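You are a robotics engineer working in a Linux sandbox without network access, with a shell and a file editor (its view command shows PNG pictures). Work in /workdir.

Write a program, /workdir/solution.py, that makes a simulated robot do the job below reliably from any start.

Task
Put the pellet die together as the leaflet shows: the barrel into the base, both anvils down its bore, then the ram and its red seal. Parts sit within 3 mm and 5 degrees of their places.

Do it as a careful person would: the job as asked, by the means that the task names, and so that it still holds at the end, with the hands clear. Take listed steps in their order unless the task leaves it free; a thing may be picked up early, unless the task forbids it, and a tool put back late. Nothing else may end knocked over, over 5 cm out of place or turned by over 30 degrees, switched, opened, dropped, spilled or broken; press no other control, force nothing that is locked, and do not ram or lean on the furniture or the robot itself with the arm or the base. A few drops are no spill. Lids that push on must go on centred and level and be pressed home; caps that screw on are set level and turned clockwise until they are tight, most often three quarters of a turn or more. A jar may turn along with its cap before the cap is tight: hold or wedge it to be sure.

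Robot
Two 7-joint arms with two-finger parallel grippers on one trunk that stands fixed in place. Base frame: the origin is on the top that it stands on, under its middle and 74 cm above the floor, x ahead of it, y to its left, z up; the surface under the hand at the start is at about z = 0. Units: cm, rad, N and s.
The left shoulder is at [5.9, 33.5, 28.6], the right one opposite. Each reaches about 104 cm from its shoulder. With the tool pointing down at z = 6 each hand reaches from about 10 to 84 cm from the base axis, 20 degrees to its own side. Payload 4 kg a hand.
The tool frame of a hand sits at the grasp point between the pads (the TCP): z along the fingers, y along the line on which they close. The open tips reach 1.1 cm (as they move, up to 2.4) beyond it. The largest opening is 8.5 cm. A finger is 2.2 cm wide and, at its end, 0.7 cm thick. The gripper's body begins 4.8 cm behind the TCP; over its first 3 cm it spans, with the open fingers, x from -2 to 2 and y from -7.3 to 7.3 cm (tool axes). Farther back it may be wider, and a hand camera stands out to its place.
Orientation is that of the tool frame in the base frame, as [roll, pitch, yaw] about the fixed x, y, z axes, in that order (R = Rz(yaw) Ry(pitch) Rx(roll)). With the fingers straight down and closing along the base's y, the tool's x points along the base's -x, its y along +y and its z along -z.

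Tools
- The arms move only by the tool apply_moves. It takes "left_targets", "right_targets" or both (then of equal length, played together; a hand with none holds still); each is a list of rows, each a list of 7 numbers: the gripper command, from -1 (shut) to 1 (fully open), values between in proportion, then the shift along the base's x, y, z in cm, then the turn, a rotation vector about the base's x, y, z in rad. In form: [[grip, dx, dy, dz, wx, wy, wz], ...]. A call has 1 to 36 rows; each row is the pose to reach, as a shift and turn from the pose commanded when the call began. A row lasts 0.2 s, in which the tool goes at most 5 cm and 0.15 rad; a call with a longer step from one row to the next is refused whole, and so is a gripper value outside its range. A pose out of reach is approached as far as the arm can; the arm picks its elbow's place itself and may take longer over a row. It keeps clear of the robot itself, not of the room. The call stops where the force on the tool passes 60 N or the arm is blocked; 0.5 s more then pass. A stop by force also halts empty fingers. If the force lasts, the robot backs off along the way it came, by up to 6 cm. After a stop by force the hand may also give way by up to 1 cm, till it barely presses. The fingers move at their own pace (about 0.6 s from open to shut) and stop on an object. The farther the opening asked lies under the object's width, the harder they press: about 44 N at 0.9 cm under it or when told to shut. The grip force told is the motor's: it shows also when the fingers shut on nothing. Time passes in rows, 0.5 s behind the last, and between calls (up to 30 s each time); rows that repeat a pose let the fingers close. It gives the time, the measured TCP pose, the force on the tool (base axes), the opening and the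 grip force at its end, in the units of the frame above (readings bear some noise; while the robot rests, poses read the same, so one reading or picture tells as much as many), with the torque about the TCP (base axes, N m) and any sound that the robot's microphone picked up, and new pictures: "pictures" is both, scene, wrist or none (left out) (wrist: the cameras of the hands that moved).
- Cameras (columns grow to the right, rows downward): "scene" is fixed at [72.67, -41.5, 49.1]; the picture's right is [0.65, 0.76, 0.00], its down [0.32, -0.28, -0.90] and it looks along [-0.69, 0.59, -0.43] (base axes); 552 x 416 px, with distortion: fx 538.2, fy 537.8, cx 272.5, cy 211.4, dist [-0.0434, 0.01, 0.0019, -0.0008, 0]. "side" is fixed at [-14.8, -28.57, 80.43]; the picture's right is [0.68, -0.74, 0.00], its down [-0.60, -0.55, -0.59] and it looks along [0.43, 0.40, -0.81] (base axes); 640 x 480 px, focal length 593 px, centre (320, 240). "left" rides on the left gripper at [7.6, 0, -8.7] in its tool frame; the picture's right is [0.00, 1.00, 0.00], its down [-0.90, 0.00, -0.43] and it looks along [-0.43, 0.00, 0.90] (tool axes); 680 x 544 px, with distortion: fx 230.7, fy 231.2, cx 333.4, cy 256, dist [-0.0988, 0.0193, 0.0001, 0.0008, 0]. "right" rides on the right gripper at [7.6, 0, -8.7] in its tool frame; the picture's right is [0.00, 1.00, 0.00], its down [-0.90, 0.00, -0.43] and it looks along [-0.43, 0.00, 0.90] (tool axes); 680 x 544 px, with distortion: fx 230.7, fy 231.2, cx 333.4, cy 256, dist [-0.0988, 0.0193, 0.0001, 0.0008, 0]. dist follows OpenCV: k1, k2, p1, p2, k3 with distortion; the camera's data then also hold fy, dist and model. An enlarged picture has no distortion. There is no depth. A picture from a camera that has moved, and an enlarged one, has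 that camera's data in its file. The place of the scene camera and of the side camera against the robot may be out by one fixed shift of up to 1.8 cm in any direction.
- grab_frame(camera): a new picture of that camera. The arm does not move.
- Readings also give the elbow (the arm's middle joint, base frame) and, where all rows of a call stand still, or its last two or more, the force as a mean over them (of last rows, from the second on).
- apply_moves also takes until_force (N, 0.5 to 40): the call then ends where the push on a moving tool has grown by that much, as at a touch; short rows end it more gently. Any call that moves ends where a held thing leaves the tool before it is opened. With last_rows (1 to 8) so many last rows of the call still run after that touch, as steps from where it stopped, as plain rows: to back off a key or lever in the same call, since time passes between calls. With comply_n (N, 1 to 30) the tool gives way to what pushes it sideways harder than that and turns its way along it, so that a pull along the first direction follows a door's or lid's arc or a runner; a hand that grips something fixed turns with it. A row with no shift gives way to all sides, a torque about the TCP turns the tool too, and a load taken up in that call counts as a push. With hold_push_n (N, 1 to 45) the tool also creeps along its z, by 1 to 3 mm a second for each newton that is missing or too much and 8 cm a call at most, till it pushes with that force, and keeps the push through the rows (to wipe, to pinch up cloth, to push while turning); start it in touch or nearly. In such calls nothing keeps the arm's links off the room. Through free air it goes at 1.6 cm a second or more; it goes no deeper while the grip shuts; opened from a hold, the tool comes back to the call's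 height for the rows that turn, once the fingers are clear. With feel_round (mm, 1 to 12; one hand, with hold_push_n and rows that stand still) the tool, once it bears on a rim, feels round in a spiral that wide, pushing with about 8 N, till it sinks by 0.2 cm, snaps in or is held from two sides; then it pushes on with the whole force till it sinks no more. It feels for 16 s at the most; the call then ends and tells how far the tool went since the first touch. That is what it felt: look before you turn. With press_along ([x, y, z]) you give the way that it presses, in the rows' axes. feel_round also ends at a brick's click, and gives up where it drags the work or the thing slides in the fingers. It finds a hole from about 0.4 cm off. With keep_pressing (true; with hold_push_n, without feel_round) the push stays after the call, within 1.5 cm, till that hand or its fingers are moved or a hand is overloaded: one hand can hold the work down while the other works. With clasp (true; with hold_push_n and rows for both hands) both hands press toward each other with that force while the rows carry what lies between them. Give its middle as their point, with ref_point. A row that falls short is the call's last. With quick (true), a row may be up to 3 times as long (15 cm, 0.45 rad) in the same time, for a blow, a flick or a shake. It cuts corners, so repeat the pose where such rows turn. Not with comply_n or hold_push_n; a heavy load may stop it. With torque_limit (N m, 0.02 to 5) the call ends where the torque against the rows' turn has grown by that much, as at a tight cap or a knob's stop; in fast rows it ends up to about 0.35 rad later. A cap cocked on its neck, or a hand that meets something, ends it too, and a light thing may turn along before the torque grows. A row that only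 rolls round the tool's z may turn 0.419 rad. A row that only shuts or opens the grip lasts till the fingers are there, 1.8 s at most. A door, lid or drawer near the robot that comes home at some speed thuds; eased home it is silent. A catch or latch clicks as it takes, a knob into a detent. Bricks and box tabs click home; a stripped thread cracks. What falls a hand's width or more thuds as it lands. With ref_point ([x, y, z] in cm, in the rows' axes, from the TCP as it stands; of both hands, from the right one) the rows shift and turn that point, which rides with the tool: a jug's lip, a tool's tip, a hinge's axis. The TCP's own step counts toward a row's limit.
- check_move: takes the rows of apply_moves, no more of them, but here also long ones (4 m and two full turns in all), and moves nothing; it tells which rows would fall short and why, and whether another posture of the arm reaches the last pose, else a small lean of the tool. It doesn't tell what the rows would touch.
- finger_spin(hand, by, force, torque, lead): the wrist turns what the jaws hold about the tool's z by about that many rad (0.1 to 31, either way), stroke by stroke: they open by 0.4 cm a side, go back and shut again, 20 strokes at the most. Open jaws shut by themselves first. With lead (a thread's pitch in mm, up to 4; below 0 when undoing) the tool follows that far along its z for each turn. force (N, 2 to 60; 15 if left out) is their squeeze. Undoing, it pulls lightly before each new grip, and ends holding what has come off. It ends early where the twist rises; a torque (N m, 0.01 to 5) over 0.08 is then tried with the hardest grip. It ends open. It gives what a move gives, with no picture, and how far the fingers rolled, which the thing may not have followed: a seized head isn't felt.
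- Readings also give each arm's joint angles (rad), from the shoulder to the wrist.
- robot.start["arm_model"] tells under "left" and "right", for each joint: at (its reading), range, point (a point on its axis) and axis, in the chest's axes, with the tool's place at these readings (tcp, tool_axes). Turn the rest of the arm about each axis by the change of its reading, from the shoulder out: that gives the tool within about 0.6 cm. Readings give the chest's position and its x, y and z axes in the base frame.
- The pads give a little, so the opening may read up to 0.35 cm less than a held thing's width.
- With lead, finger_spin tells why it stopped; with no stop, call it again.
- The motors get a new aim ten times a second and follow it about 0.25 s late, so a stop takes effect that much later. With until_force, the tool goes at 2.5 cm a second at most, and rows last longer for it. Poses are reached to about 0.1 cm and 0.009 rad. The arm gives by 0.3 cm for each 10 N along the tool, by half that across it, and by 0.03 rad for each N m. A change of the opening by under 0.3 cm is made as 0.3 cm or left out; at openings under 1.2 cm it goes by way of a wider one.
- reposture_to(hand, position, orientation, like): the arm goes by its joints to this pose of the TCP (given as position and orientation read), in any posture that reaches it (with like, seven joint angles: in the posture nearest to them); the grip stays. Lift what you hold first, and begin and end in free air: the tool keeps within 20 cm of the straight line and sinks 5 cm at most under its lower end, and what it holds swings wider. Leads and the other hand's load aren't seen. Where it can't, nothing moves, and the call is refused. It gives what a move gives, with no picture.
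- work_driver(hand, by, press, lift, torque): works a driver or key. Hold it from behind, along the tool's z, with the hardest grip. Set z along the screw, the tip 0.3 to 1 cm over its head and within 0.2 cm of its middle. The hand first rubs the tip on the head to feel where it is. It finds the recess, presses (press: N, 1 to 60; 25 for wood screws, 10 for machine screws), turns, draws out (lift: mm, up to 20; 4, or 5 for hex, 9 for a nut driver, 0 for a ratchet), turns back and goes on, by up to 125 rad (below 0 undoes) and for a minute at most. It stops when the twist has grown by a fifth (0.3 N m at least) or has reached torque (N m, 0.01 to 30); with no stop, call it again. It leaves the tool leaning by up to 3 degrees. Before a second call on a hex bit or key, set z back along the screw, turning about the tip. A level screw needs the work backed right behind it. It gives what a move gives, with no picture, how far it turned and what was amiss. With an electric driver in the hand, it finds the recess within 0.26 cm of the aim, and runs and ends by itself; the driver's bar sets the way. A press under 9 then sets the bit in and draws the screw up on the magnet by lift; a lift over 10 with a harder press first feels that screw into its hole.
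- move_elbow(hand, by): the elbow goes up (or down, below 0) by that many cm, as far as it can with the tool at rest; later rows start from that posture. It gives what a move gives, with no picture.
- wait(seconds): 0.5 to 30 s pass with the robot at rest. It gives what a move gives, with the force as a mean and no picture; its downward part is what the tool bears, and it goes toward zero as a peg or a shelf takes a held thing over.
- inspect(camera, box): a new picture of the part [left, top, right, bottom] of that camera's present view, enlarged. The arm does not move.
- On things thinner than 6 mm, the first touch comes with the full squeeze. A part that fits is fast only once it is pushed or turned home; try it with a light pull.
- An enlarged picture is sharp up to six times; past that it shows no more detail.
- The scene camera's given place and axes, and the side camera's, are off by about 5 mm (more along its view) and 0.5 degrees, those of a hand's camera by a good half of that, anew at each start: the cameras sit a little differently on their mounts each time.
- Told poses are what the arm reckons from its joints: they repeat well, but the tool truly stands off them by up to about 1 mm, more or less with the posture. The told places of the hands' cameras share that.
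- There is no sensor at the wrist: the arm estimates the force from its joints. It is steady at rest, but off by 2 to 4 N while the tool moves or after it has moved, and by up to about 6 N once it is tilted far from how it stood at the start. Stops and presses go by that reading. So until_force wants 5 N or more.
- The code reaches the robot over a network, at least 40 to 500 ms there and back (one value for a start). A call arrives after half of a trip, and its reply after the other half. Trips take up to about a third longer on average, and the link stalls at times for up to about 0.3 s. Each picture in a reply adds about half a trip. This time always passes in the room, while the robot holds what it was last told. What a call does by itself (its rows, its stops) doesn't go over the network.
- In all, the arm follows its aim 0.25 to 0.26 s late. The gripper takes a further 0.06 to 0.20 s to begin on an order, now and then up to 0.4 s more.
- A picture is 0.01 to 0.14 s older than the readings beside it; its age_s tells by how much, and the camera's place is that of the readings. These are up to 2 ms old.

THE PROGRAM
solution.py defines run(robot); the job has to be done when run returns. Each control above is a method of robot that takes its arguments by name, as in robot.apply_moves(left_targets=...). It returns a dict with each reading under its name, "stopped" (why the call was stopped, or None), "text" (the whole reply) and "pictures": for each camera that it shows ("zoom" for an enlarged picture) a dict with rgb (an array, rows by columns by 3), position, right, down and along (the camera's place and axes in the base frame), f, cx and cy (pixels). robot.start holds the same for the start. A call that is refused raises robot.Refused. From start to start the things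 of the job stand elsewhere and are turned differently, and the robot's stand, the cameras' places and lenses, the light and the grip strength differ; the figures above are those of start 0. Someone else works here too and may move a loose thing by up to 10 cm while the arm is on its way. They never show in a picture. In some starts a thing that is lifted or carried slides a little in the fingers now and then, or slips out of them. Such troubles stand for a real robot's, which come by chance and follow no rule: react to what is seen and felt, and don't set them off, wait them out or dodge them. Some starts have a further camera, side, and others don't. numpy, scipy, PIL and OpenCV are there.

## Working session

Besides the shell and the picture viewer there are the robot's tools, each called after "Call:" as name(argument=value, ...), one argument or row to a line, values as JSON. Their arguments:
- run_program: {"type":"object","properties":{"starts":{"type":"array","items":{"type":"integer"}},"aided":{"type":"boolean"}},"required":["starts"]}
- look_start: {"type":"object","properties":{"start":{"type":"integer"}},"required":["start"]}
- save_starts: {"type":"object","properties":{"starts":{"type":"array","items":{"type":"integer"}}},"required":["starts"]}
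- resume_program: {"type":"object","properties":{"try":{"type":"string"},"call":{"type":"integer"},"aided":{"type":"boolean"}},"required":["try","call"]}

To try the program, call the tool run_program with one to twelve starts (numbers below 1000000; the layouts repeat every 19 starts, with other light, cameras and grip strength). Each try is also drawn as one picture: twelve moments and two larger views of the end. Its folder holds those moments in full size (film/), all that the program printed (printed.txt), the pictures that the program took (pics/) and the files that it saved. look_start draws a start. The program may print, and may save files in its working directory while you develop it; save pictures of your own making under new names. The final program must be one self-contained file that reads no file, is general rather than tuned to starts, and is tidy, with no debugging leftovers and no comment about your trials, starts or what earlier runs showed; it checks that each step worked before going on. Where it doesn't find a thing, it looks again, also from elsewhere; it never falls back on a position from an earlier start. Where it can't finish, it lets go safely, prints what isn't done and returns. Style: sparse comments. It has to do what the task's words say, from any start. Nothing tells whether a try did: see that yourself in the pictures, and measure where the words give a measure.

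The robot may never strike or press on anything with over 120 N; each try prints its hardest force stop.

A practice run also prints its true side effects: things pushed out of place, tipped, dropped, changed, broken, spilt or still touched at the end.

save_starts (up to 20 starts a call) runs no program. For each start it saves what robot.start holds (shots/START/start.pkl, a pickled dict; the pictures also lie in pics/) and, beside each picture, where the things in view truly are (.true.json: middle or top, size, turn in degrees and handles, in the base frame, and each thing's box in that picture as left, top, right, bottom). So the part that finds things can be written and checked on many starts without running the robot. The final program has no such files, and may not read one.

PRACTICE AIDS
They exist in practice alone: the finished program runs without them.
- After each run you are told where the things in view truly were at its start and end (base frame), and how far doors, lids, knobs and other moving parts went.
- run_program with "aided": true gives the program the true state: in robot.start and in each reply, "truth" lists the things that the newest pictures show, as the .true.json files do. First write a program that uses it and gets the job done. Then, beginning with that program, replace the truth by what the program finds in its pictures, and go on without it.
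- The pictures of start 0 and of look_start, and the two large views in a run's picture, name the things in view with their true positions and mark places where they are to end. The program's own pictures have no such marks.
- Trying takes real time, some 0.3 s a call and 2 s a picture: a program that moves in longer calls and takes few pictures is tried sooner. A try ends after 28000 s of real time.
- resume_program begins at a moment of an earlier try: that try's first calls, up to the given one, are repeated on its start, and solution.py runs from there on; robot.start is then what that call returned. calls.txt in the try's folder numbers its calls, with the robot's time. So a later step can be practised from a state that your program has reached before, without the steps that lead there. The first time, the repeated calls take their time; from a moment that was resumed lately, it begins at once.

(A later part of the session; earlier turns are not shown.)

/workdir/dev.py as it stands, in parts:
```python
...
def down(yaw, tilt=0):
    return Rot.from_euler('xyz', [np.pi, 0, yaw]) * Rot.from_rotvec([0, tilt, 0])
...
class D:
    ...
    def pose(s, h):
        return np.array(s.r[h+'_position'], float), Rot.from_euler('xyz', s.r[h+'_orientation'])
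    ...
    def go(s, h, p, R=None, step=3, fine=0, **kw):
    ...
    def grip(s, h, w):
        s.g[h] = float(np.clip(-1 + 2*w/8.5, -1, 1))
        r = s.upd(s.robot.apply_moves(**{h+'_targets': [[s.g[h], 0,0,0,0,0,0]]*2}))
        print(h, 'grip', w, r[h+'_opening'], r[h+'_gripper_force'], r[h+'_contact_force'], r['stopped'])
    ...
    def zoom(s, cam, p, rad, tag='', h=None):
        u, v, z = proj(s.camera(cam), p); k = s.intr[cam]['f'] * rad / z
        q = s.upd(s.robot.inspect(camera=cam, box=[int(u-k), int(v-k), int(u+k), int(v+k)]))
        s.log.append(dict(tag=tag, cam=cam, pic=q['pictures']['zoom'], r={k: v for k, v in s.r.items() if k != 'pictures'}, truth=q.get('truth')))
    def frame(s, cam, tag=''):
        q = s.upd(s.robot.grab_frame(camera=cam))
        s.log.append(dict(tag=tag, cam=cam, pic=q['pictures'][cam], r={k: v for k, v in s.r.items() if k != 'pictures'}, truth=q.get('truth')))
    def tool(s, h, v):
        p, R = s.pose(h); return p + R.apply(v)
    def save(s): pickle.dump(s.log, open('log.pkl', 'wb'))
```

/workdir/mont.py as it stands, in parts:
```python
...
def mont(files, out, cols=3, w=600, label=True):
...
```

View /workdir/v/a.jpg

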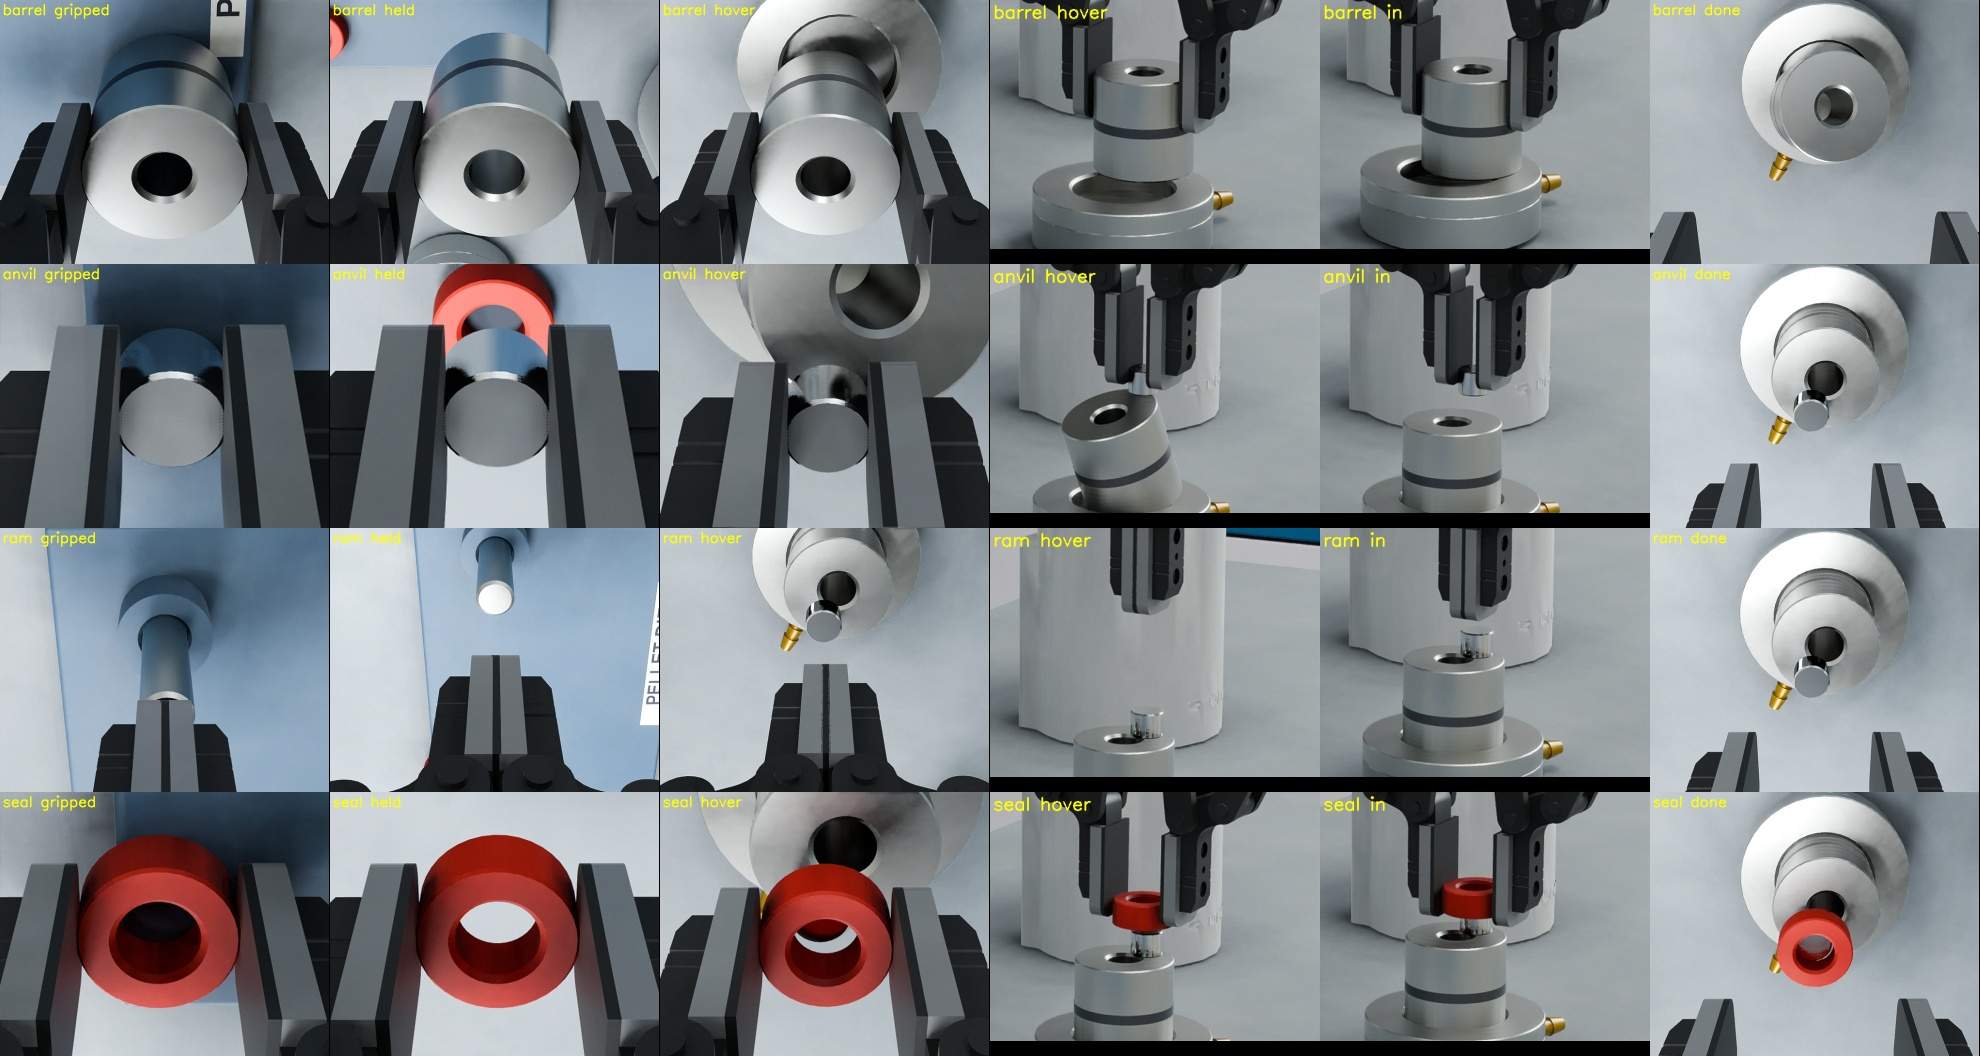

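```bash
cd /workdir
cat > solution.py <<'EOF'
import sys, time; sys.path.insert(0, '/workdir')
from dev import *
def run(robot):
    d = D(robot)
    for h in ('left', 'right'): d.go(h, d.pose(h)[0]*[1,1,0] + [0, 0, 38])
    d.go('right', [35, -58, 38]); d.go('left', [22, 0, 36]); d.go('left', [20, -5, 20]); d.grip('left', 3)
    print(d.r['text'])
    h = 'left'; p0, R0 = d.pose(h)
    out = []
    for P in ([9.3, -24.8, 0.7], [4.8, -22, 0.7], [4.2, -10.1, 0.7], [6.3, -10, 4], [9.9, -0.8, 1.5], [7.8, 10.6, 3]):
        for tilt in (0, -0.3, 0.3):
            s = ''
            for yaw in np.arange(-4, 4)*np.pi/4:
                R = down(np.pi+yaw, tilt); p = np.array(P) - R.apply([0, 0, 2.2])
                w = (R*R0.inv()).as_rotvec()
                if abs(yaw) > 3: w = w*np.sign(w[2]*yaw)
                g = d.g[h]
                c = robot.check_move(left_targets=[[g, 0,0,0,*w], [g, *(p - R.apply([0,0,8]) - p0), *w], [g, *(p-p0), *w]])
                ok = 'every row' in c['text']
                s += 'O' if ok else '.'
                out.append((P, tilt, round(yaw, 2), c['text']))
            print(P, tilt, s)
    pickle.dump(out, open('chk.pkl', 'wb'))
    d.go('left', [20, 0, 25], down(0.05)); d.frame('left', 'pole')
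    d.zoom('left', [-2, 0, 6], 14, 'pole'); d.zoom('scene', [-2, 0, 8], 14, 'pole'); d.zoom('side', [-2, 0, 10], 16, 'pole');d.frame('side', 'pole');d.frame('scene', 'pole')
    d.save()
EOF
```

```text
(no output)
```

Call:
run_program(
  starts=[18],
  aided=true,
)

```text
start 18: the program crashed; ended at 42 s after 154 calls; force stops 0; side effects: none; picture: runs/005_start18/film.png
truly, at the start (base frame, cm): die base middle [21.9, 10.9, 1.2], turned -143.0 degrees; die barrel middle [13.5, -15.4, 2.8], turned 35.0 degrees; die anvil middle [18.6, -20.7, 1.3], turned -40.0 degrees; die anvil middle [9.3, -24.8, 0.5], turned -31.0 degrees; die ram middle [22.0, -22.5, 3.7], turned -84.0 degrees; ram seal middle [26.1, -21.4, 1.0], turned 18.0 degrees; pellet die leaflet middle [45.2, 0.9, 13.3], turned -90.0 degrees; lens wipe box middle [64.0, -41.0, 3.5], turned -97.0 degrees; die parts holder middle [18.9, -16.8, 1.2], turned -84.0 degrees
truly, at the end (base frame, cm): die base middle [21.9, 10.9, 1.2], turned -143.0 degrees; die barrel middle [13.5, -15.4, 2.8], turned 35.0 degrees; die anvil middle [18.6, -20.7, 1.3], turned -40.0 degrees; die anvil middle [9.3, -24.8, 0.5], turned -31.0 degrees; die ram middle [22.0, -22.5, 3.7], turned -84.0 degrees; ram seal middle [26.1, -21.4, 1.0], turned 18.0 degrees; die parts holder middle [18.9, -16.8, 1.2], turned -84.0 degrees; pellet die leaflet middle [45.2, 0.9, 13.3], turned -90.0 degrees
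1 [0.8, -0.9, 0.8] None
clock: 11.5
left_position: [20.04, -4.94, 20.0]
left_orientation: [3.142, 0.0, 3.142]
left_contact_force: [0.8, -0.9, 0.8]
left_mean force: [0.82, -0.91, 0.8]
left_wrist_torque: [-0.07, 0.15, 0.03]
left_opening: 3.0
left_gripper_force: 0.1
left_joint angles: [0.85, 0.391, -0.494, 1.794, 0.215, 1.009, 1.716]
left_elbow: [16.91, 21.5, 67.59]
right_position: [34.97, -58.01, 37.92]
right_orientation: [-3.14, 0.0, -3.142]
right_contact_force: [-1.1, 0.7, -0.1]
right_mean force: [-1.2, 0.7, -0.12]
right_wrist_torque: [-0.06, -0.18, 0.14]
right_opening: 8.52
right_gripper_force: 0.1
right_joint angles: [0.154, 0.248, 1.145, 1.473, -0.225, 1.564, -2.161]
right_elbow: [16.89, -32.2, 69.2]
left joints allow a turn about the tool's z of: [2.269, -5.76]
chest position: [-0.0, -0.0, 28.58]
chest axes: [[1.0, 0.0, 0.0], [0.0, 1.0, 0.0], [0.0, 0.0, 1.0]]
[9.3, -24.8, 0.7] 0 ........
[9.3, -24.8, 0.7] -0.3 ..O.....
[9.3, -24.8, 0.7] 0.3 ........
[4.8, -22, 0.7] 0 .O.O....
[4.8, -22, 0.7] -0.3 .OOOO...
[4.8, -22, 0.7] 0.3 .....OOO
[4.2, -10.1, 0.7] 0 .OOOOOOO
[4.2, -10.1, 0.7] -0.3 .O..OOOO
[4.2, -10.1, 0.7] 0.3 .OOOOOO.
[6.3, -10, 4] 0 .OOOOOOO
[6.3, -10, 4] -0.3 .OO.OOOO
[6.3, -10, 4] 0.3 .OOOOOO.
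[9.9, -0.8, 1.5] 0 .OOO.OOO
[9.9, -0.8, 1.5] -0.3 .OOO..OO
[9.9, -0.8, 1.5] 0.3 ..OOOOOO
[7.8, 10.6, 3] 0 .OOOOOOO
[7.8, 10.6, 3] -0.3 ....O.OO
[7.8, 10.6, 3] 0.3 .OOOO...
left go [20.  0. 25.] err [-0.01 -1.07 -1.09] [-0.002  0.004  0.662] F [-0.2, -0.1, 0.2] 3.0 None
Traceback (most recent call last):
  File "solution.py", line 25, in run
    d.zoom('left', [-2, 0, 6], 14, 'pole'); d.zoom('scene', [-2, 0, 8], 14, 'pole'); d.zoom('side', [-2, 0, 10], 16, 'pole');d.frame('side', 'pole');d.frame('scene', 'pole')
                                            ~~~~~~^^^^^^^^^^^^^^^^^^^^^^^^^^^^^^^^^
  File "/workdir/dev.py", line 51, in zoom
    q = s.upd(s.robot.inspect(camera=cam, box=[int(u-k), int(v-k), int(u+k), int(v+k)]))
              ~~~~~~~~~~~~~~~^^^^^^^^^^^^^^^^^^^^^^^^^^^^^^^^^^^^^^^^^^^^^^^^^^^^^^^^^^
Refused: 456 is not a number from 0 to 416
```

```bash
cd /workdir; python3 -c "
import pickle,re,collections
o=pickle.load(open('runs/005_start18/chk.pkl','rb'))
seen=collections.Counter()
for P,t,y,s in o:
    k=re.sub(r'[-\d.]+','#',s)
    seen[k]+=1
    if seen[k]<=1: print(P,t,y,s[:420]);print()
"
```

```text
[9.3, -24.8, 0.7] 0 -3.14 left hand would fall short: row 1, 2, 3 (row 1: joint 6, 7 at its end (1 is at the shoulder); short by 0.1 cm and 0.75 rad; no clear posture reaches the last pose from here; it does with the tool turned by [-0.524, 0.0, 0.0] rad about the base axes)

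[9.3, -24.8, 0.7] 0 -2.36 left hand would fall short: row 2, 3 (row 2: joint 6, 7 at its end (1 is at the shoulder); short by 12.2 cm and 0.0 rad; no clear posture reaches the last pose from here; it does with the tool turned by [-0.262, 0.0, 0.0] rad about the base axes)

[9.3, -24.8, 0.7] 0 -1.57 left hand would fall short: row 2, 3 (row 2: the arm would meet the other arm; short by 2.9 cm and 0.0 rad; no clear posture reaches the last pose from here; it does with the tool turned by [-0.262, 0.0, 0.0] rad about the base axes)

[9.3, -24.8, 0.7] 0 -0.79 left hand would fall short: row 2, 3 (row 2: the arm would meet the robot's body; short by 3.3 cm and 0.0 rad; no clear posture reaches the last pose from here; it does with the tool turned by [-0.367, 0.367, 0.0] rad about the base axes)

[9.3, -24.8, 0.7] -0.3 -2.36 left hand would fall short: row 2, 3 (row 2: joint 6, 7 at its end (1 is at the shoulder); short by 14.1 cm and 0.0 rad; another posture of the arm reaches the last pose)

[9.3, -24.8, 0.7] -0.3 -1.57 every row is in reach

[9.3, -24.8, 0.7] -0.3 -0.79 left hand would fall short: row 3 (row 3: the arm would meet the robot's body; short by 0.6 cm and 0.0 rad; no clear posture reaches the last pose from here; it does with the tool turned by [-0.175, 0.175, -0.07] rad about the base axes)

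[9.3, -24.8, 0.7] -0.3 0.0 left hand would fall short: row 2, 3 (row 2: the arm would meet the robot's body; short by 5.1 cm and 0.0 rad; no clear posture reaches the last pose from here)

[9.3, -24.8, 0.7] -0.3 0.79 left hand would fall short: row 2, 3 (row 2: the arm would meet the other arm; short by 13.6 cm and 0.0 rad; no clear posture reaches the last pose from here)

[4.8, -22, 0.7] 0 -1.57 left hand would fall short: row 2 (row 2: the arm would meet the other arm; short by 0.6 cm and 0.0 rad; another posture of the arm reaches the last pose)

[4.8, -22, 0.7] 0.3 -3.14 left hand would fall short: row 1, 2, 3 (row 1: joint 6, 7 at its end (1 is at the shoulder); short by 0.1 cm and 0.681 rad; another posture of the arm reaches the last pose)

[7.8, 10.6, 3] -0.3 -2.36 left hand would fall short: row 2, 3 (row 2: joint 4 at its end (1 is at the shoulder); short by 1.7 cm and 0.0 rad; no clear posture reaches the last pose from here; it does with the tool turned by [0.175, 0.175, -0.07] rad about the base axes)
```

```bash
cd /workdir; cat > ov.py <<'EOF'
import pickle, cv2, numpy as np, json, glob, mont
def start(i): return pickle.load(open(f'shots/{i}/start.pkl','rb'))
def truth(i):
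    seen={}
    for f in glob.glob(f'shots/{i}/pics/*.true.json'):
        for t in json.load(open(f))['things']: seen[(t['name'],tuple(t['centre']))]=t
    T={}
    for t in seen.values(): T.setdefault(t['name'],[]).append(t)
    return T
def proj(c,P):
    d=np.asarray(P,float)-c['position']; z=d@c['along']; x=d@c['right']/z; y=d@c['down']/z
    k=c.get('dist',np.zeros(5)); r2=x*x+y*y; s=1+k[0]*r2+k[1]*r2*r2
    return np.stack([c['f']*(x*s+2*k[2]*x*y+k[3]*(r2+2*x*x))+c['cx'], c.get('fy',c['f'])*(y*s+k[2]*(r2+2*y*y)+2*k[3]*x*y)+c['cy']],-1)
def circ(c,r,n=40):
    a=np.linspace(0,2*np.pi,n); return np.array(c)+r*np.stack([np.cos(a),np.sin(a),0*a],1)
def box(lo,hi):
    L=[]
    for a in range(3):
        b,c=(a+1)%3,(a+2)%3
        for i in (0,1):
            for j in (0,1):
                p=np.zeros((2,3)); p[:,a]=lo[a],hi[a]; p[:,b]=(lo[b],hi[b])[i]; p[:,c]=(lo[c],hi[c])[j]; L.append(p)
    return L
def draw(c,curves,centre=None,rad=20,S=3):
    m=cv2.resize(c['rgb'][:,:,::-1],None,fx=S,fy=S,interpolation=cv2.INTER_CUBIC)
    for P in curves:
        cv2.polylines(m,[(proj(c,P)*S*16).astype(np.int32)],False,(0,255,0),1,cv2.LINE_AA,4)
    if centre is not None:
        u=proj(c,centre)*S; k=c['f']*rad/np.linalg.norm(np.array(centre)-c['position'])*S
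        m=cv2.getRectSubPix(m,(int(2.5*k),int(2*k)),(float(u[0]),float(u[1])))
    return m
EOF
python3 -c "
from ov import *
cur=[circ([-4,0,0],4.6),circ([-4,0,4],4.6)]+box([-14,-3,8.5],[3,3,10.5])+[np.array([[-4,0,10],[-12,0,60]])]
ims=[draw(start(i)['pictures'][c],cur,[-4,0,14],18) for i,c in ((8,'scene'),(17,'scene'),(5,'scene'),(13,'scene'),(15,'side'),(6,'scene'))]
mont.mont(ims,'v/a.jpg',3,560)
"
```

```text
(no output)
```

View /workdir/v/a.jpg

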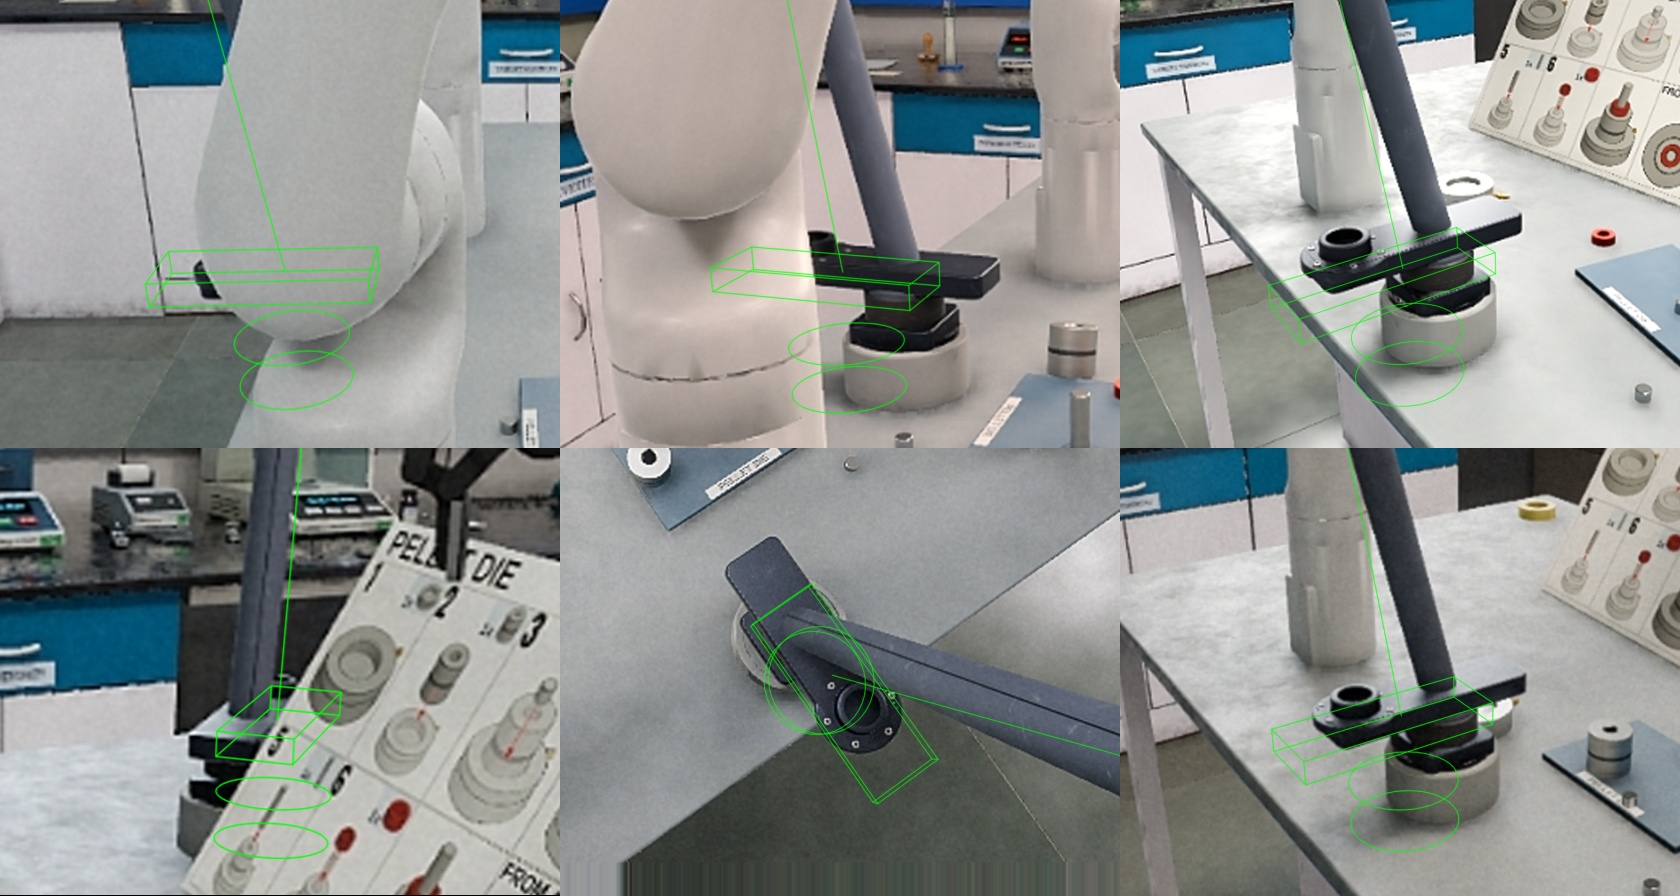

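```bash
cd /workdir; cat > t1.py <<'EOF'
from ov import *
from scipy.spatial.transform import Rotation as Rot
cur=[circ([0,0,0],4.9),circ([0,0,4],4.9)]+box([-10,-2.5,9],[7.3,2.5,11])+[np.array([[0,0,11],[-13,0,60]])]
ims=[draw(start(i)['pictures'][c],cur,[-2,0,18],22) for i,c in ((17,'scene'),(15,'side'))]
def leaf(t):
    a=np.radians(t['yaw']); R=Rot.from_euler('z',a); c=np.array(t['centre'])*[1,1,0]
    P=np.array([[-21,-9.65,0],[21,-9.65,0],[21,8.9,26.5],[-21,8.9,26.5],[-21,-9.65,0],[-21,9.65,0],[21,9.65,0],[21,-9.65,0]])
    return [c+R.apply(P)]
for i,c in ((17,'scene'),(9,'side'),(1,'scene')):
    t=truth(i)['pellet die leaflet'][0]
    ims.append(draw(start(i)['pictures'][c],leaf(t),t['centre'],24))
L=pickle.load(open('runs/003_start1/log.pkl','rb'))
l=L[9]; p=np.array(l['r']['right_position']); R=Rot.from_euler('xyz',l['r']['right_orientation'])
hand=box([6.6,-1.7,-11.5],[9.8,1.7,-8.2])+box([-6.8,-1.8,-11],[-3.5,1.8,-7.5])+box([3.5,-4.6,-15.5],[7.8,4.6,-13.4])+[circ([0,0,z],r) for z,r in ((-14,4),(-10,3.8),(-20,4))]
ims.append(draw(l['pic'],[p+R.apply(P)+[0,0,0] for P in hand],S=1))
mont.mont(ims,'v/a.jpg',3,620)
EOF
python3 t1.py
```

```text
(no output)
```

View /workdir/v/a.jpg

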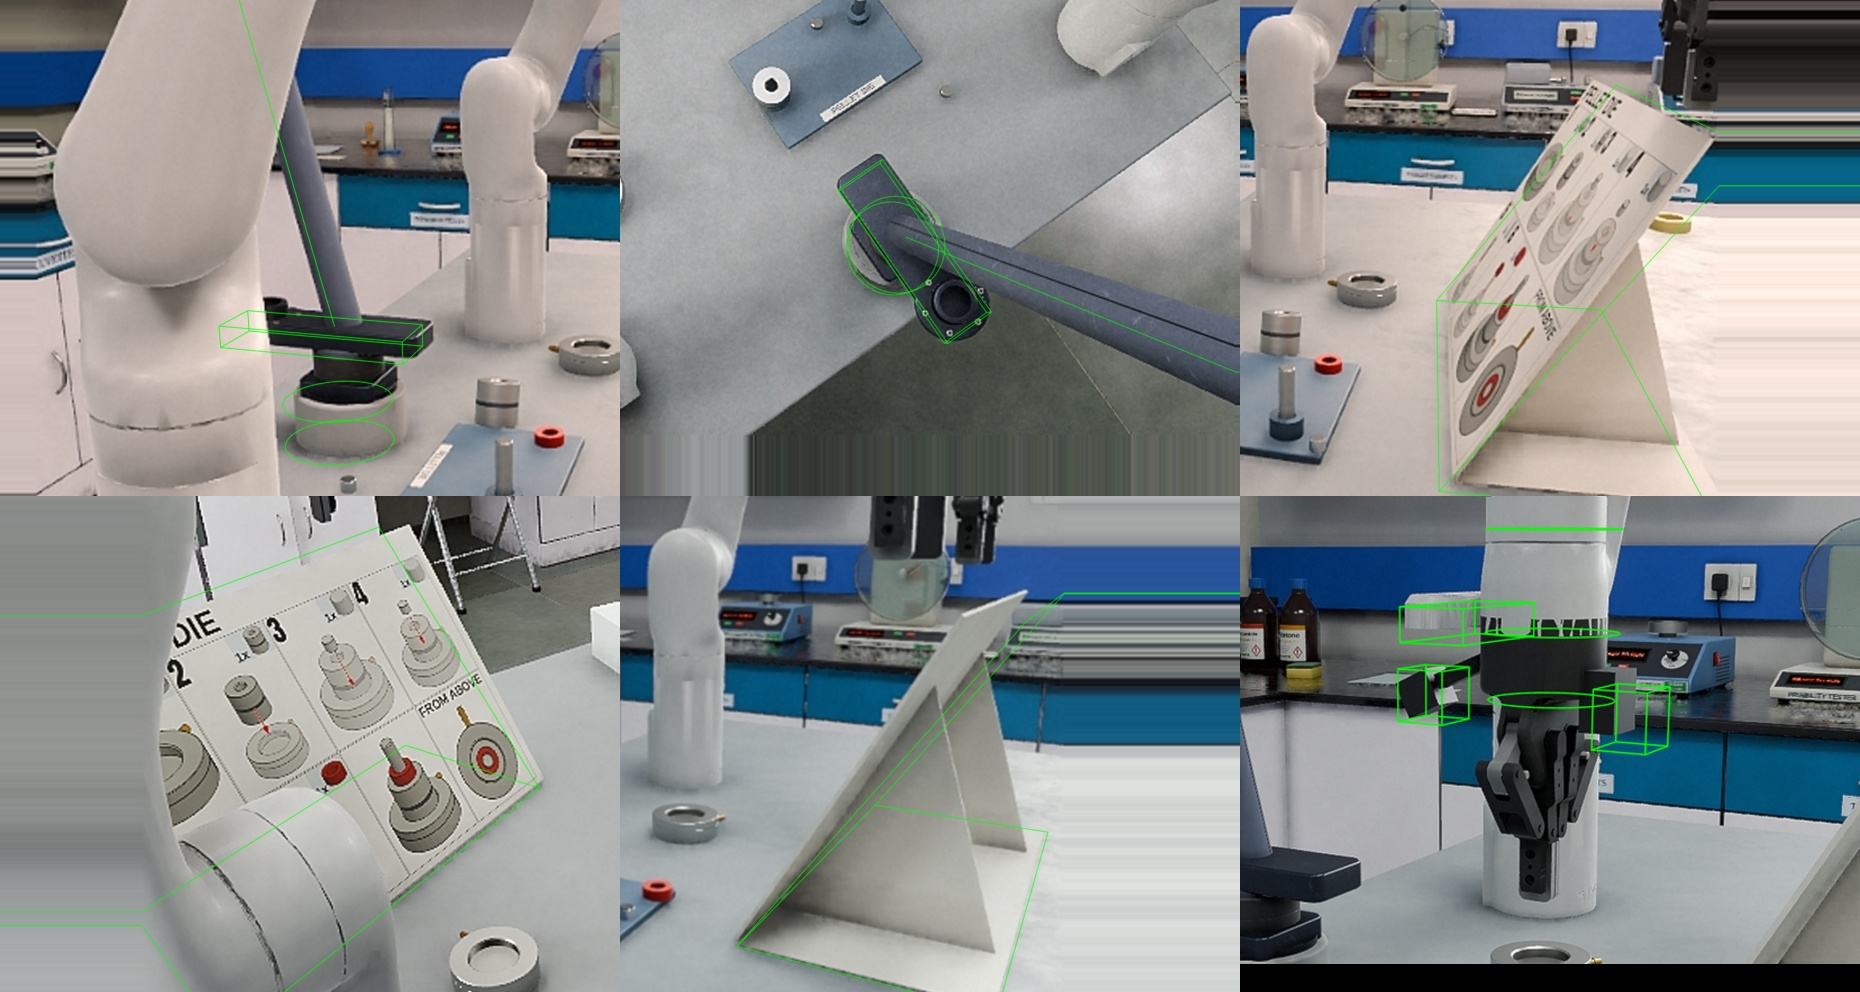

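```bash
cd /workdir; cat runs/005_start18/calls.txt | head -7
cat > solution.py <<'EOF'
import sys; sys.path.insert(0, '/workdir')
from dev import *
def run(robot):
    d = D(robot); h = 'left'
    C = lambda n, i=0: np.array(d.T[n][i]['centre'])
    a = np.radians(d.T['die base'][0]['yaw'])
    base, barrel, ram, seal = C('die base') - [-np.sin(a), np.cos(a), 0], C('die barrel'), C('die ram'), C('ram seal')
    anv = [C('die anvil', 0), C('die anvil', 1)]
    d.go('right', [35, -40, 36]); d.go(h, [52, 8, 36])
    R = down(np.pi*1.5); d.go(h, [52, 8, 36], R); R = down(-0.3); d.go(h, [52, 8, 30], R)
    xy = lambda p, z: np.array([p[0], p[1], z])
    def truth():
        d.frame(h, 'view')
        print('   TRUTH', [(n[4:], t['centre'], t['tilt']) for n in d.T for t in d.T[n] if n[:3] in ('die', 'ram') and abs(t['centre'][0]-base[0]) < 4])
    def cycle(name, p, zg, wopen, wshut, zh, zend, inhand, rad, force=10):
        d.go(h, xy(p, 15), R); d.grip(h, wopen)
        d.go(h, xy(p, zg+3), R); d.zoom(h, p, rad, name+' pre')
        d.go(h, xy(p, zg), R, step=0.5, until_force=10)
        d.zoom(h, p, rad, name+' around')
        for w in np.atleast_1d(wshut): d.grip(h, w)
        d.go(h, xy(p, 15), R, step=1)
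        d.zoom(h, d.tool(h, [0, 0, inhand]), rad, name+' held')
        d.go(h, xy(base, 15), R)
        d.go(h, xy(base, zh), R, step=1)
        d.zoom(h, d.tool(h, [0, 0, inhand+0.5]), rad+0.5, name+' hover')
        if name == 'seal':
            for z in np.arange(zh-0.3, zend-0.3, -0.3):
                d.go(h, xy(base, z), R, step=0.15)
                if d.r[h+'_contact_force'][2] > 30: break
        else:
            d.go(h, xy(base, zend), R, step=0.15, until_force=force)
        truth()
        d.zoom(h, d.tool(h, [0, 0, inhand+0.5]), rad+0.5, name+' in')
        d.grip(h, wopen)
        d.go(h, xy(base, 15), R, step=1)
        truth()
        d.zoom(h, xy(base, 5), 4, name+' done')
    try:
        cycle('barrel', barrel, 5.05, 6, 0, 7.0, 5.0, 2.2, 3.5)
        base = C('die barrel'); top = base[2] + 2
        for p in anv: cycle('anvil', p, p[2]+2.4, 3, 0, top+0.5+2.4+0.3, top+2.4-0.2, 2.4, 1.5)
        cycle('ram', ram, 6.6-1.6+2.4, 3, 0, top+4.2+2.4+0.3, top+4.2+2.4-2.3, 3.7, 3.5)
        cycle('seal', seal, 0.8+0.2+2.35, 4.2, [2.3, 2.0], 9.4+0.2+2.35+0.3, top+2.35, 2.1, 2, 25)
    finally:
        d.save()
EOF
```

```text
1 1.4 s apply_moves
2 2.7 s apply_moves
3 5.2 s apply_moves
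4 7.8 s apply_moves
5 9.8 s apply_moves
6 11.5 s apply_moves
7 11.7 s check_move
```

Call:
run_program(
  starts=[10],
  aided=true,
)

```text
start 10: the program ran to its end; ended at 135 s after 114 calls; force stops 0; side effects: none; picture: runs/006_start10/film.png
truly, at the start (base frame, cm): die base middle [40.0, -9.2, 1.2], turned 147.0 degrees; die barrel middle [49.8, 12.6, 2.8], turned 23.0 degrees; die anvil middle [51.5, 4.5, 0.5], turned -30.0 degrees; die anvil middle [65.8, 18.1, 1.3], turned 26.0 degrees; die ram middle [59.4, 20.5, 3.7], turned 45.0 degrees; ram seal middle [58.0, 7.3, 1.3], turned -106.0 degrees; pellet die leaflet middle [25.3, 14.7, 13.3], turned 36.0 degrees; die parts holder middle [56.9, 14.5, 1.2], turned 45.0 degrees
truly, at the end (base frame, cm): die base middle [40.0, -9.2, 1.2], turned 147.0 degrees; die barrel middle [40.5, -8.4, 3.6], turned 23.0 degrees; die anvil middle [40.5, -8.4, 2.1], turned -23.0 degrees; die anvil middle [66.6, 18.9, 0.7], turned -44.0 degrees; die ram middle [40.5, -8.3, 5.5], turned 52.0 degrees; ram seal middle [40.6, -8.4, 8.5], turned -92.0 degrees; pellet die leaflet middle [25.3, 14.7, 13.3], turned 36.0 degrees; die parts holder middle [57.0, 14.4, 1.2], turned 45.0 degrees
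 err [-0.02  0.04 -0.04] [-0.003  0.001 -0.002] F [-1.1, 1.4, 2.3] 4.22 None
left grip 2.3 2.47 3.1 [-1.2, 1.4, 2.7] None
left grip 2.0 2.32 8.3 [-1.2, 1.5, 2.7] None
left go [58.   7.3 15. ] err [0.03 0.01 0.03] [-0.003  0.001 -0.002] F [0.4, 0.5, 0.9] 2.32 None
left go [40.5 -8.4 15. ] err [-0.01 -0.06  0.  ] [ 0.007 -0.005  0.002] F [0.1, 0.8, 0.7] 2.32 None
left go [40.5  -8.4  12.25] err [-0.01  0.09 -0.04] [-0.002 -0.004 -0.   ] F [-0.6, 0.2, 1.4] 2.32 None
left go [40.5  -8.4  11.95] err [ 0.04 -0.09  0.05] [-0.002  0.006  0.   ] F [0.6, 0.7, 1.5] 2.32 None
left go [40.5  -8.4  11.65] err [ 0.01  0.01 -0.03] [-0.001 -0.003 -0.001] F [-0.4, 1.1, 0.9] 2.32 None
left go [40.5  -8.4  11.35] err [-0.08  0.   -0.01] [-0.001 -0.003 -0.001] F [0.4, 0.4, 0.8] 2.32 None
left go [40.5  -8.4  11.05] err [0.05 0.   0.04] [ 0.008  0.007 -0.   ] F [-0.6, 0.4, 1.8] 2.32 None
left go [40.5  -8.4  10.75] err [ 0.01 -0.03  0.07] [-0.001 -0.003 -0.   ] F [-0.8, 0.2, 4.2] 2.32 None
left go [40.5  -8.4  10.45] err [0.06 0.01 0.11] [-0.002 -0.005 -0.   ] F [0.3, -0.4, 5.7] 2.32 None
left go [40.5  -8.4  10.15] err [0.02 0.02 0.08] [-0.005  0.    -0.   ] F [0.7, -0.5, 7.2] 2.55 None
left go [40.5  -8.4   9.85] err [-0.03  0.01 -0.12] [ 0.003 -0.001  0.   ] F [-0.5, 0.3, 5.9] 2.51 None
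left go [40.5  -8.4   9.55] err [-0.01 -0.02  0.11] [0.001 0.005 0.   ] F [0.0, 0.9, 7.4] 2.51 None
left go [40.5  -8.4   9.25] err [ 0.04 -0.02  0.03] [-0.     0.004  0.   ] F [-0.4, 0.4, 8.2] 2.47 None
left go [40.5  -8.4   8.95] err [ 0.03 -0.05  0.21] [-0.004 -0.009  0.002] F [0.1, 1.3, 10.6] 2.47 None
left go [40.5  -8.4   8.65] err [-0.02  0.   -0.22] [ 0.001 -0.002  0.002] F [0.8, -0.1, 6.6] 2.47 None
left go [40.5  -8.4   8.35] err [-0.02  0.04  0.07] [-0.003  0.003  0.002] F [0.9, -0.3, 8.0] 2.47 None
left go [40.5  -8.4   8.05] err [-0.04 -0.01  0.02] [0.002 0.    0.002] F [-0.7, 1.2, 7.7] 2.43 None
left go [40.5  -8.4   7.75] err [0.02 0.   0.23] [ 0.001 -0.     0.002] F [-0.4, 0.2, 12.0] 2.43 None
   TRUTH [('base', [40.0, -9.2, 1.2], 0), ('barrel', [40.5, -8.4, 3.6], 0), ('anvil', [40.5, -8.4, 2.1], 0), ('ram', [40.6, -8.4, 5.5], 1), ('seal', [40.7, -8.5, 8.4], 15)]
left grip 4.2 4.22 0.0 [0.0, -0.2, 1.9] None
left go [40.5 -8.4 15. ] err [-0.05  0.06 -0.58] [-0.     0.    -0.007] F [0.0, 0.4, -0.2] 4.22 None
   TRUTH [('base', [40.0, -9.2, 1.2], 0), ('barrel', [40.5, -8.4, 3.6], 0), ('anvil', [40.5, -8.4, 2.1], 0), ('ram', [40.5, -8.3, 5.5], 0), ('seal', [40.6, -8.4, 8.5], 14)]
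```

```bash
cd /workdir; sed 's/the commanded pose.*//; s/die //g; s/left //' runs/006_start10/printed.txt | grep -v "15. \]" | head -56 | cut -c1-170; python3 -c "
import pickle,cv2,mont
L=pickle.load(open('runs/006_start10/log.pkl','rb'))
L=[l for l in L if l['tag']!='view']
ims=[]
for l in L:
    m=l['pic']['rgb'][:,:,::-1].copy(); cv2.putText(m,l['tag'],(5,30),0,1,(0,255,255),2); ims.append(m)
mont.mont(ims,'v/a.jpg',6,300)
"
```

```text
right go [ 35. -40.  36.] err [-0.03  0.03  0.09] [ 0.002 -0.002  0.002] F [0.6, -0.6, -0.5] 8.51 None
go [52.  8. 36.] err [-0.03 -0.03 -0.05] [ 0.001  0.002 -0.   ] F [-0.8, 0.7, 1.7] 8.51 None
go [52.  8. 36.] err [-0.01 -0.01  0.06] [0.007 0.    0.002] F [-0.1, 1.7, 1.0] 8.51 None
go [52.  8. 30.] err [0.09 0.04 0.02] [-0.002 -0.002  0.001] F [1.0, 0.4, 1.7] 8.51 None
grip 6 6.04 0.1 [0.2, 0.3, 1.3] None
go [49.8  12.6   8.05] err [-0.01  0.    0.04] [ 0.001  0.002 -0.002] F [-0.7, 0.4, 1.6] 6.04 None
go [49.8  12.6   5.05] err [ 0.02 -0.03 -0.02] [ 0.001  0.002 -0.002] F [-0.1, 0.5, 1.5] 6.04 None
grip 0 3.95 19.6 [0.1, 0.2, 1.9] None
go [40.545 -8.361 15.   ] err [-0.045  0.011 -0.08 ] [ 0.002 -0.006  0.001] F [-0.7, 0.2, -2.4] 3.95 None
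go [40.545 -8.361  7.   ] err [ 0.025 -0.049  0.11 ] [-0.003  0.004  0.   ] F [-0.2, 0.8, -1.6] 3.95 None
go [40.545 -8.361  5.   ] err [0.035 0.011 0.82 ] [-0.001  0.003  0.   ] F [-1.3, 1.1, -0.2] 3.95 stopped in row 14 (left hand): the force on the tool changed by as much 
   TRUTH [('base', [40.0, -9.2, 1.2], 0), ('barrel', [40.5, -8.3, 3.6], 0)]
grip 6 6.04 0.1 [-1.3, 0.0, 1.4] None
go [40.545 -8.361 15.   ] err [-0.025 -0.059 -0.04 ] [-0.001  0.002  0.   ] F [-0.5, 0.3, -0.1] 6.04 None
   TRUTH [('base', [40.0, -9.2, 1.2], 0), ('barrel', [40.5, -8.4, 3.6], 0)]
grip 3 3.04 0.2 [0.3, 0.3, 1.9] None
go [51.5  4.5  5.9] err [ 0.   -0.1  -0.01] [ 0.001 -0.002  0.   ] F [0.1, -0.4, 2.1] 3.04 None
go [51.5  4.5  2.9] err [0.02 0.   0.2 ] [ 0.002 -0.005  0.001] F [-1.0, 0.3, 7.4] 3.08 None
grip 0 1.25 19.9 [-0.6, 1.7, 7.0] None
go [40.5 -8.4  8.8] err [0.01 0.08 0.08] [-0.003 -0.003  0.001] F [-0.2, 0.4, 2.1] 1.25 None
go [40.5 -8.4  7.8] err [0.12 0.03 0.21] [-0.002 -0.006  0.003] F [2.5, 0.5, 5.7] 1.25 None
   TRUTH [('base', [40.0, -9.2, 1.2], 0), ('barrel', [40.5, -8.4, 3.6], 0), ('anvil', [40.5, -8.4, 5.3], 0)]
grip 3 3.0 0.1 [-0.2, 0.6, 1.7] None
   TRUTH [('base', [40.0, -9.2, 1.2], 0), ('barrel', [40.5, -8.4, 3.6], 0), ('anvil', [40.5, -8.4, 2.1], 0)]
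grip 3 3.0 0.0 [0.5, -1.0, 0.4] None
go [65.8 18.1  6.7] err [ 0.12 -0.02  0.08] [ 0.002  0.001 -0.002] F [-1.0, 0.7, 2.1] 3.0 None
go [65.8 18.1  3.7] err [-0.02  0.    0.44] [-0.     0.    -0.004] F [-1.5, -0.2, 8.1] 3.04 None
grip 0 0.0 16.0 [1.1, -0.5, 7.5] None
go [40.5 -8.4  8.8] err [-0.05  0.07  0.06] [ 0.002  0.001 -0.004] F [-0.5, -0.3, 1.6] 0.0 None
go [40.5 -8.4  7.8] err [ 0.01 -0.04  0.18] [ 0.002 -0.    -0.004] F [-1.0, 0.4, 5.9] 0.0 None
   TRUTH [('base', [40.0, -9.2, 1.2], 0), ('barrel', [40.5, -8.4, 3.6], 0), ('anvil', [40.5, -8.4, 2.1], 0)]
grip 3 3.0 0.0 [0.0, -0.2, 1.2] None
   TRUTH [('base', [40.0, -9.2, 1.2], 0), ('barrel', [40.5, -8.4, 3.6], 0), ('anvil', [40.5, -8.4, 2.1], 0)]
grip 3 3.0 0.0 [0.0, -0.6, 0.0] None
go [59.4 20.5 10.4] err [-0.01 -0.08  0.06] [ 0.001 -0.002 -0.005] F [-0.7, -0.1, 1.5] 3.0 None
go [59.4 20.5  7.4] err [-0.03  0.06 -0.04] [0.002 0.001 0.004] F [0.4, 0.2, 3.4] 3.0 None
grip 0 1.33 20.0 [0.0, 0.1, 3.4] None
go [40.5 -8.4 12.5] err [-0.03 -0.03  0.07] [-0.003 -0.003  0.002] F [-0.3, -0.1, 0.8] 1.29 None
go [40.5 -8.4  9.9] err [0.03 0.05 0.01] [-0.004  0.006  0.002] F [-1.0, 1.5, 1.9] 1.29 None
   TRUTH [('base', [40.0, -9.2, 1.2], 0), ('barrel', [40.5, -8.4, 3.6], 0), ('anvil', [40.5, -8.4, 2.1], 0), ('ram', [40.6, -8.4, 6.2], 1)]
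grip 3 3.0 0.0 [-0.9, 1.1, 2.3] None
   TRUTH [('base', [40.0, -9.2, 1.2], 0), ('barrel', [40.5, -8.4, 3.6], 0), ('anvil', [40.5, -8.4, 2.1], 0), ('ram', [40.5, -8.3, 5.5], 0)]
grip 4.2 4.22 0.1 [-0.4, 0.6, 1.1] None
go [58.    7.3   6.35] err [-0.05  0.02  0.02] [0.003 0.003 0.005] F [0.4, 0.3, 1.7] 4.22 None
go [58.    7.3   3.35] err [-0.02  0.04 -0.04] [-0.003  0.001 -0.002] F [-1.1, 1.4, 2.3] 4.22 None
grip 2.3 2.47 3.1 [-1.2, 1.4, 2.7] None
grip 2.0 2.32 8.3 [-1.2, 1.5, 2.7] None
go [40.5  -8.4  12.25] err [-0.01  0.09 -0.04] [-0.002 -0.004 -0.   ] F [-0.6, 0.2, 1.4] 2.32 None
go [40.5  -8.4  11.95] err [ 0.04 -0.09  0.05] [-0.002  0.006  0.   ] F [0.6, 0.7, 1.5] 2.32 None
go [40.5  -8.4  11.65] err [ 0.01  0.01 -0.03] [-0.001 -0.003 -0.001] F [-0.4, 1.1, 0.9] 2.32 None
go [40.5  -8.4  11.35] err [-0.08  0.   -0.01] [-0.001 -0.003 -0.001] F [0.4, 0.4, 0.8] 2.32 None
go [40.5  -8.4  11.05] err [0.05 0.   0.04] [ 0.008  0.007 -0.   ] F [-0.6, 0.4, 1.8] 2.32 None
go [40.5  -8.4  10.75] err [ 0.01 -0.03  0.07] [-0.001 -0.003 -0.   ] F [-0.8, 0.2, 4.2] 2.32 None
go [40.5  -8.4  10.45] err [0.06 0.01 0.11] [-0.002 -0.005 -0.   ] F [0.3, -0.4, 5.7] 2.32 None
go [40.5  -8.4  10.15] err [0.02 0.02 0.08] [-0.005  0.    -0.   ] F [0.7, -0.5, 7.2] 2.55 None
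go [40.5  -8.4   9.85] err [-0.03  0.01 -0.12] [ 0.003 -0.001  0.   ] F [-0.5, 0.3, 5.9] 2.51 None
```

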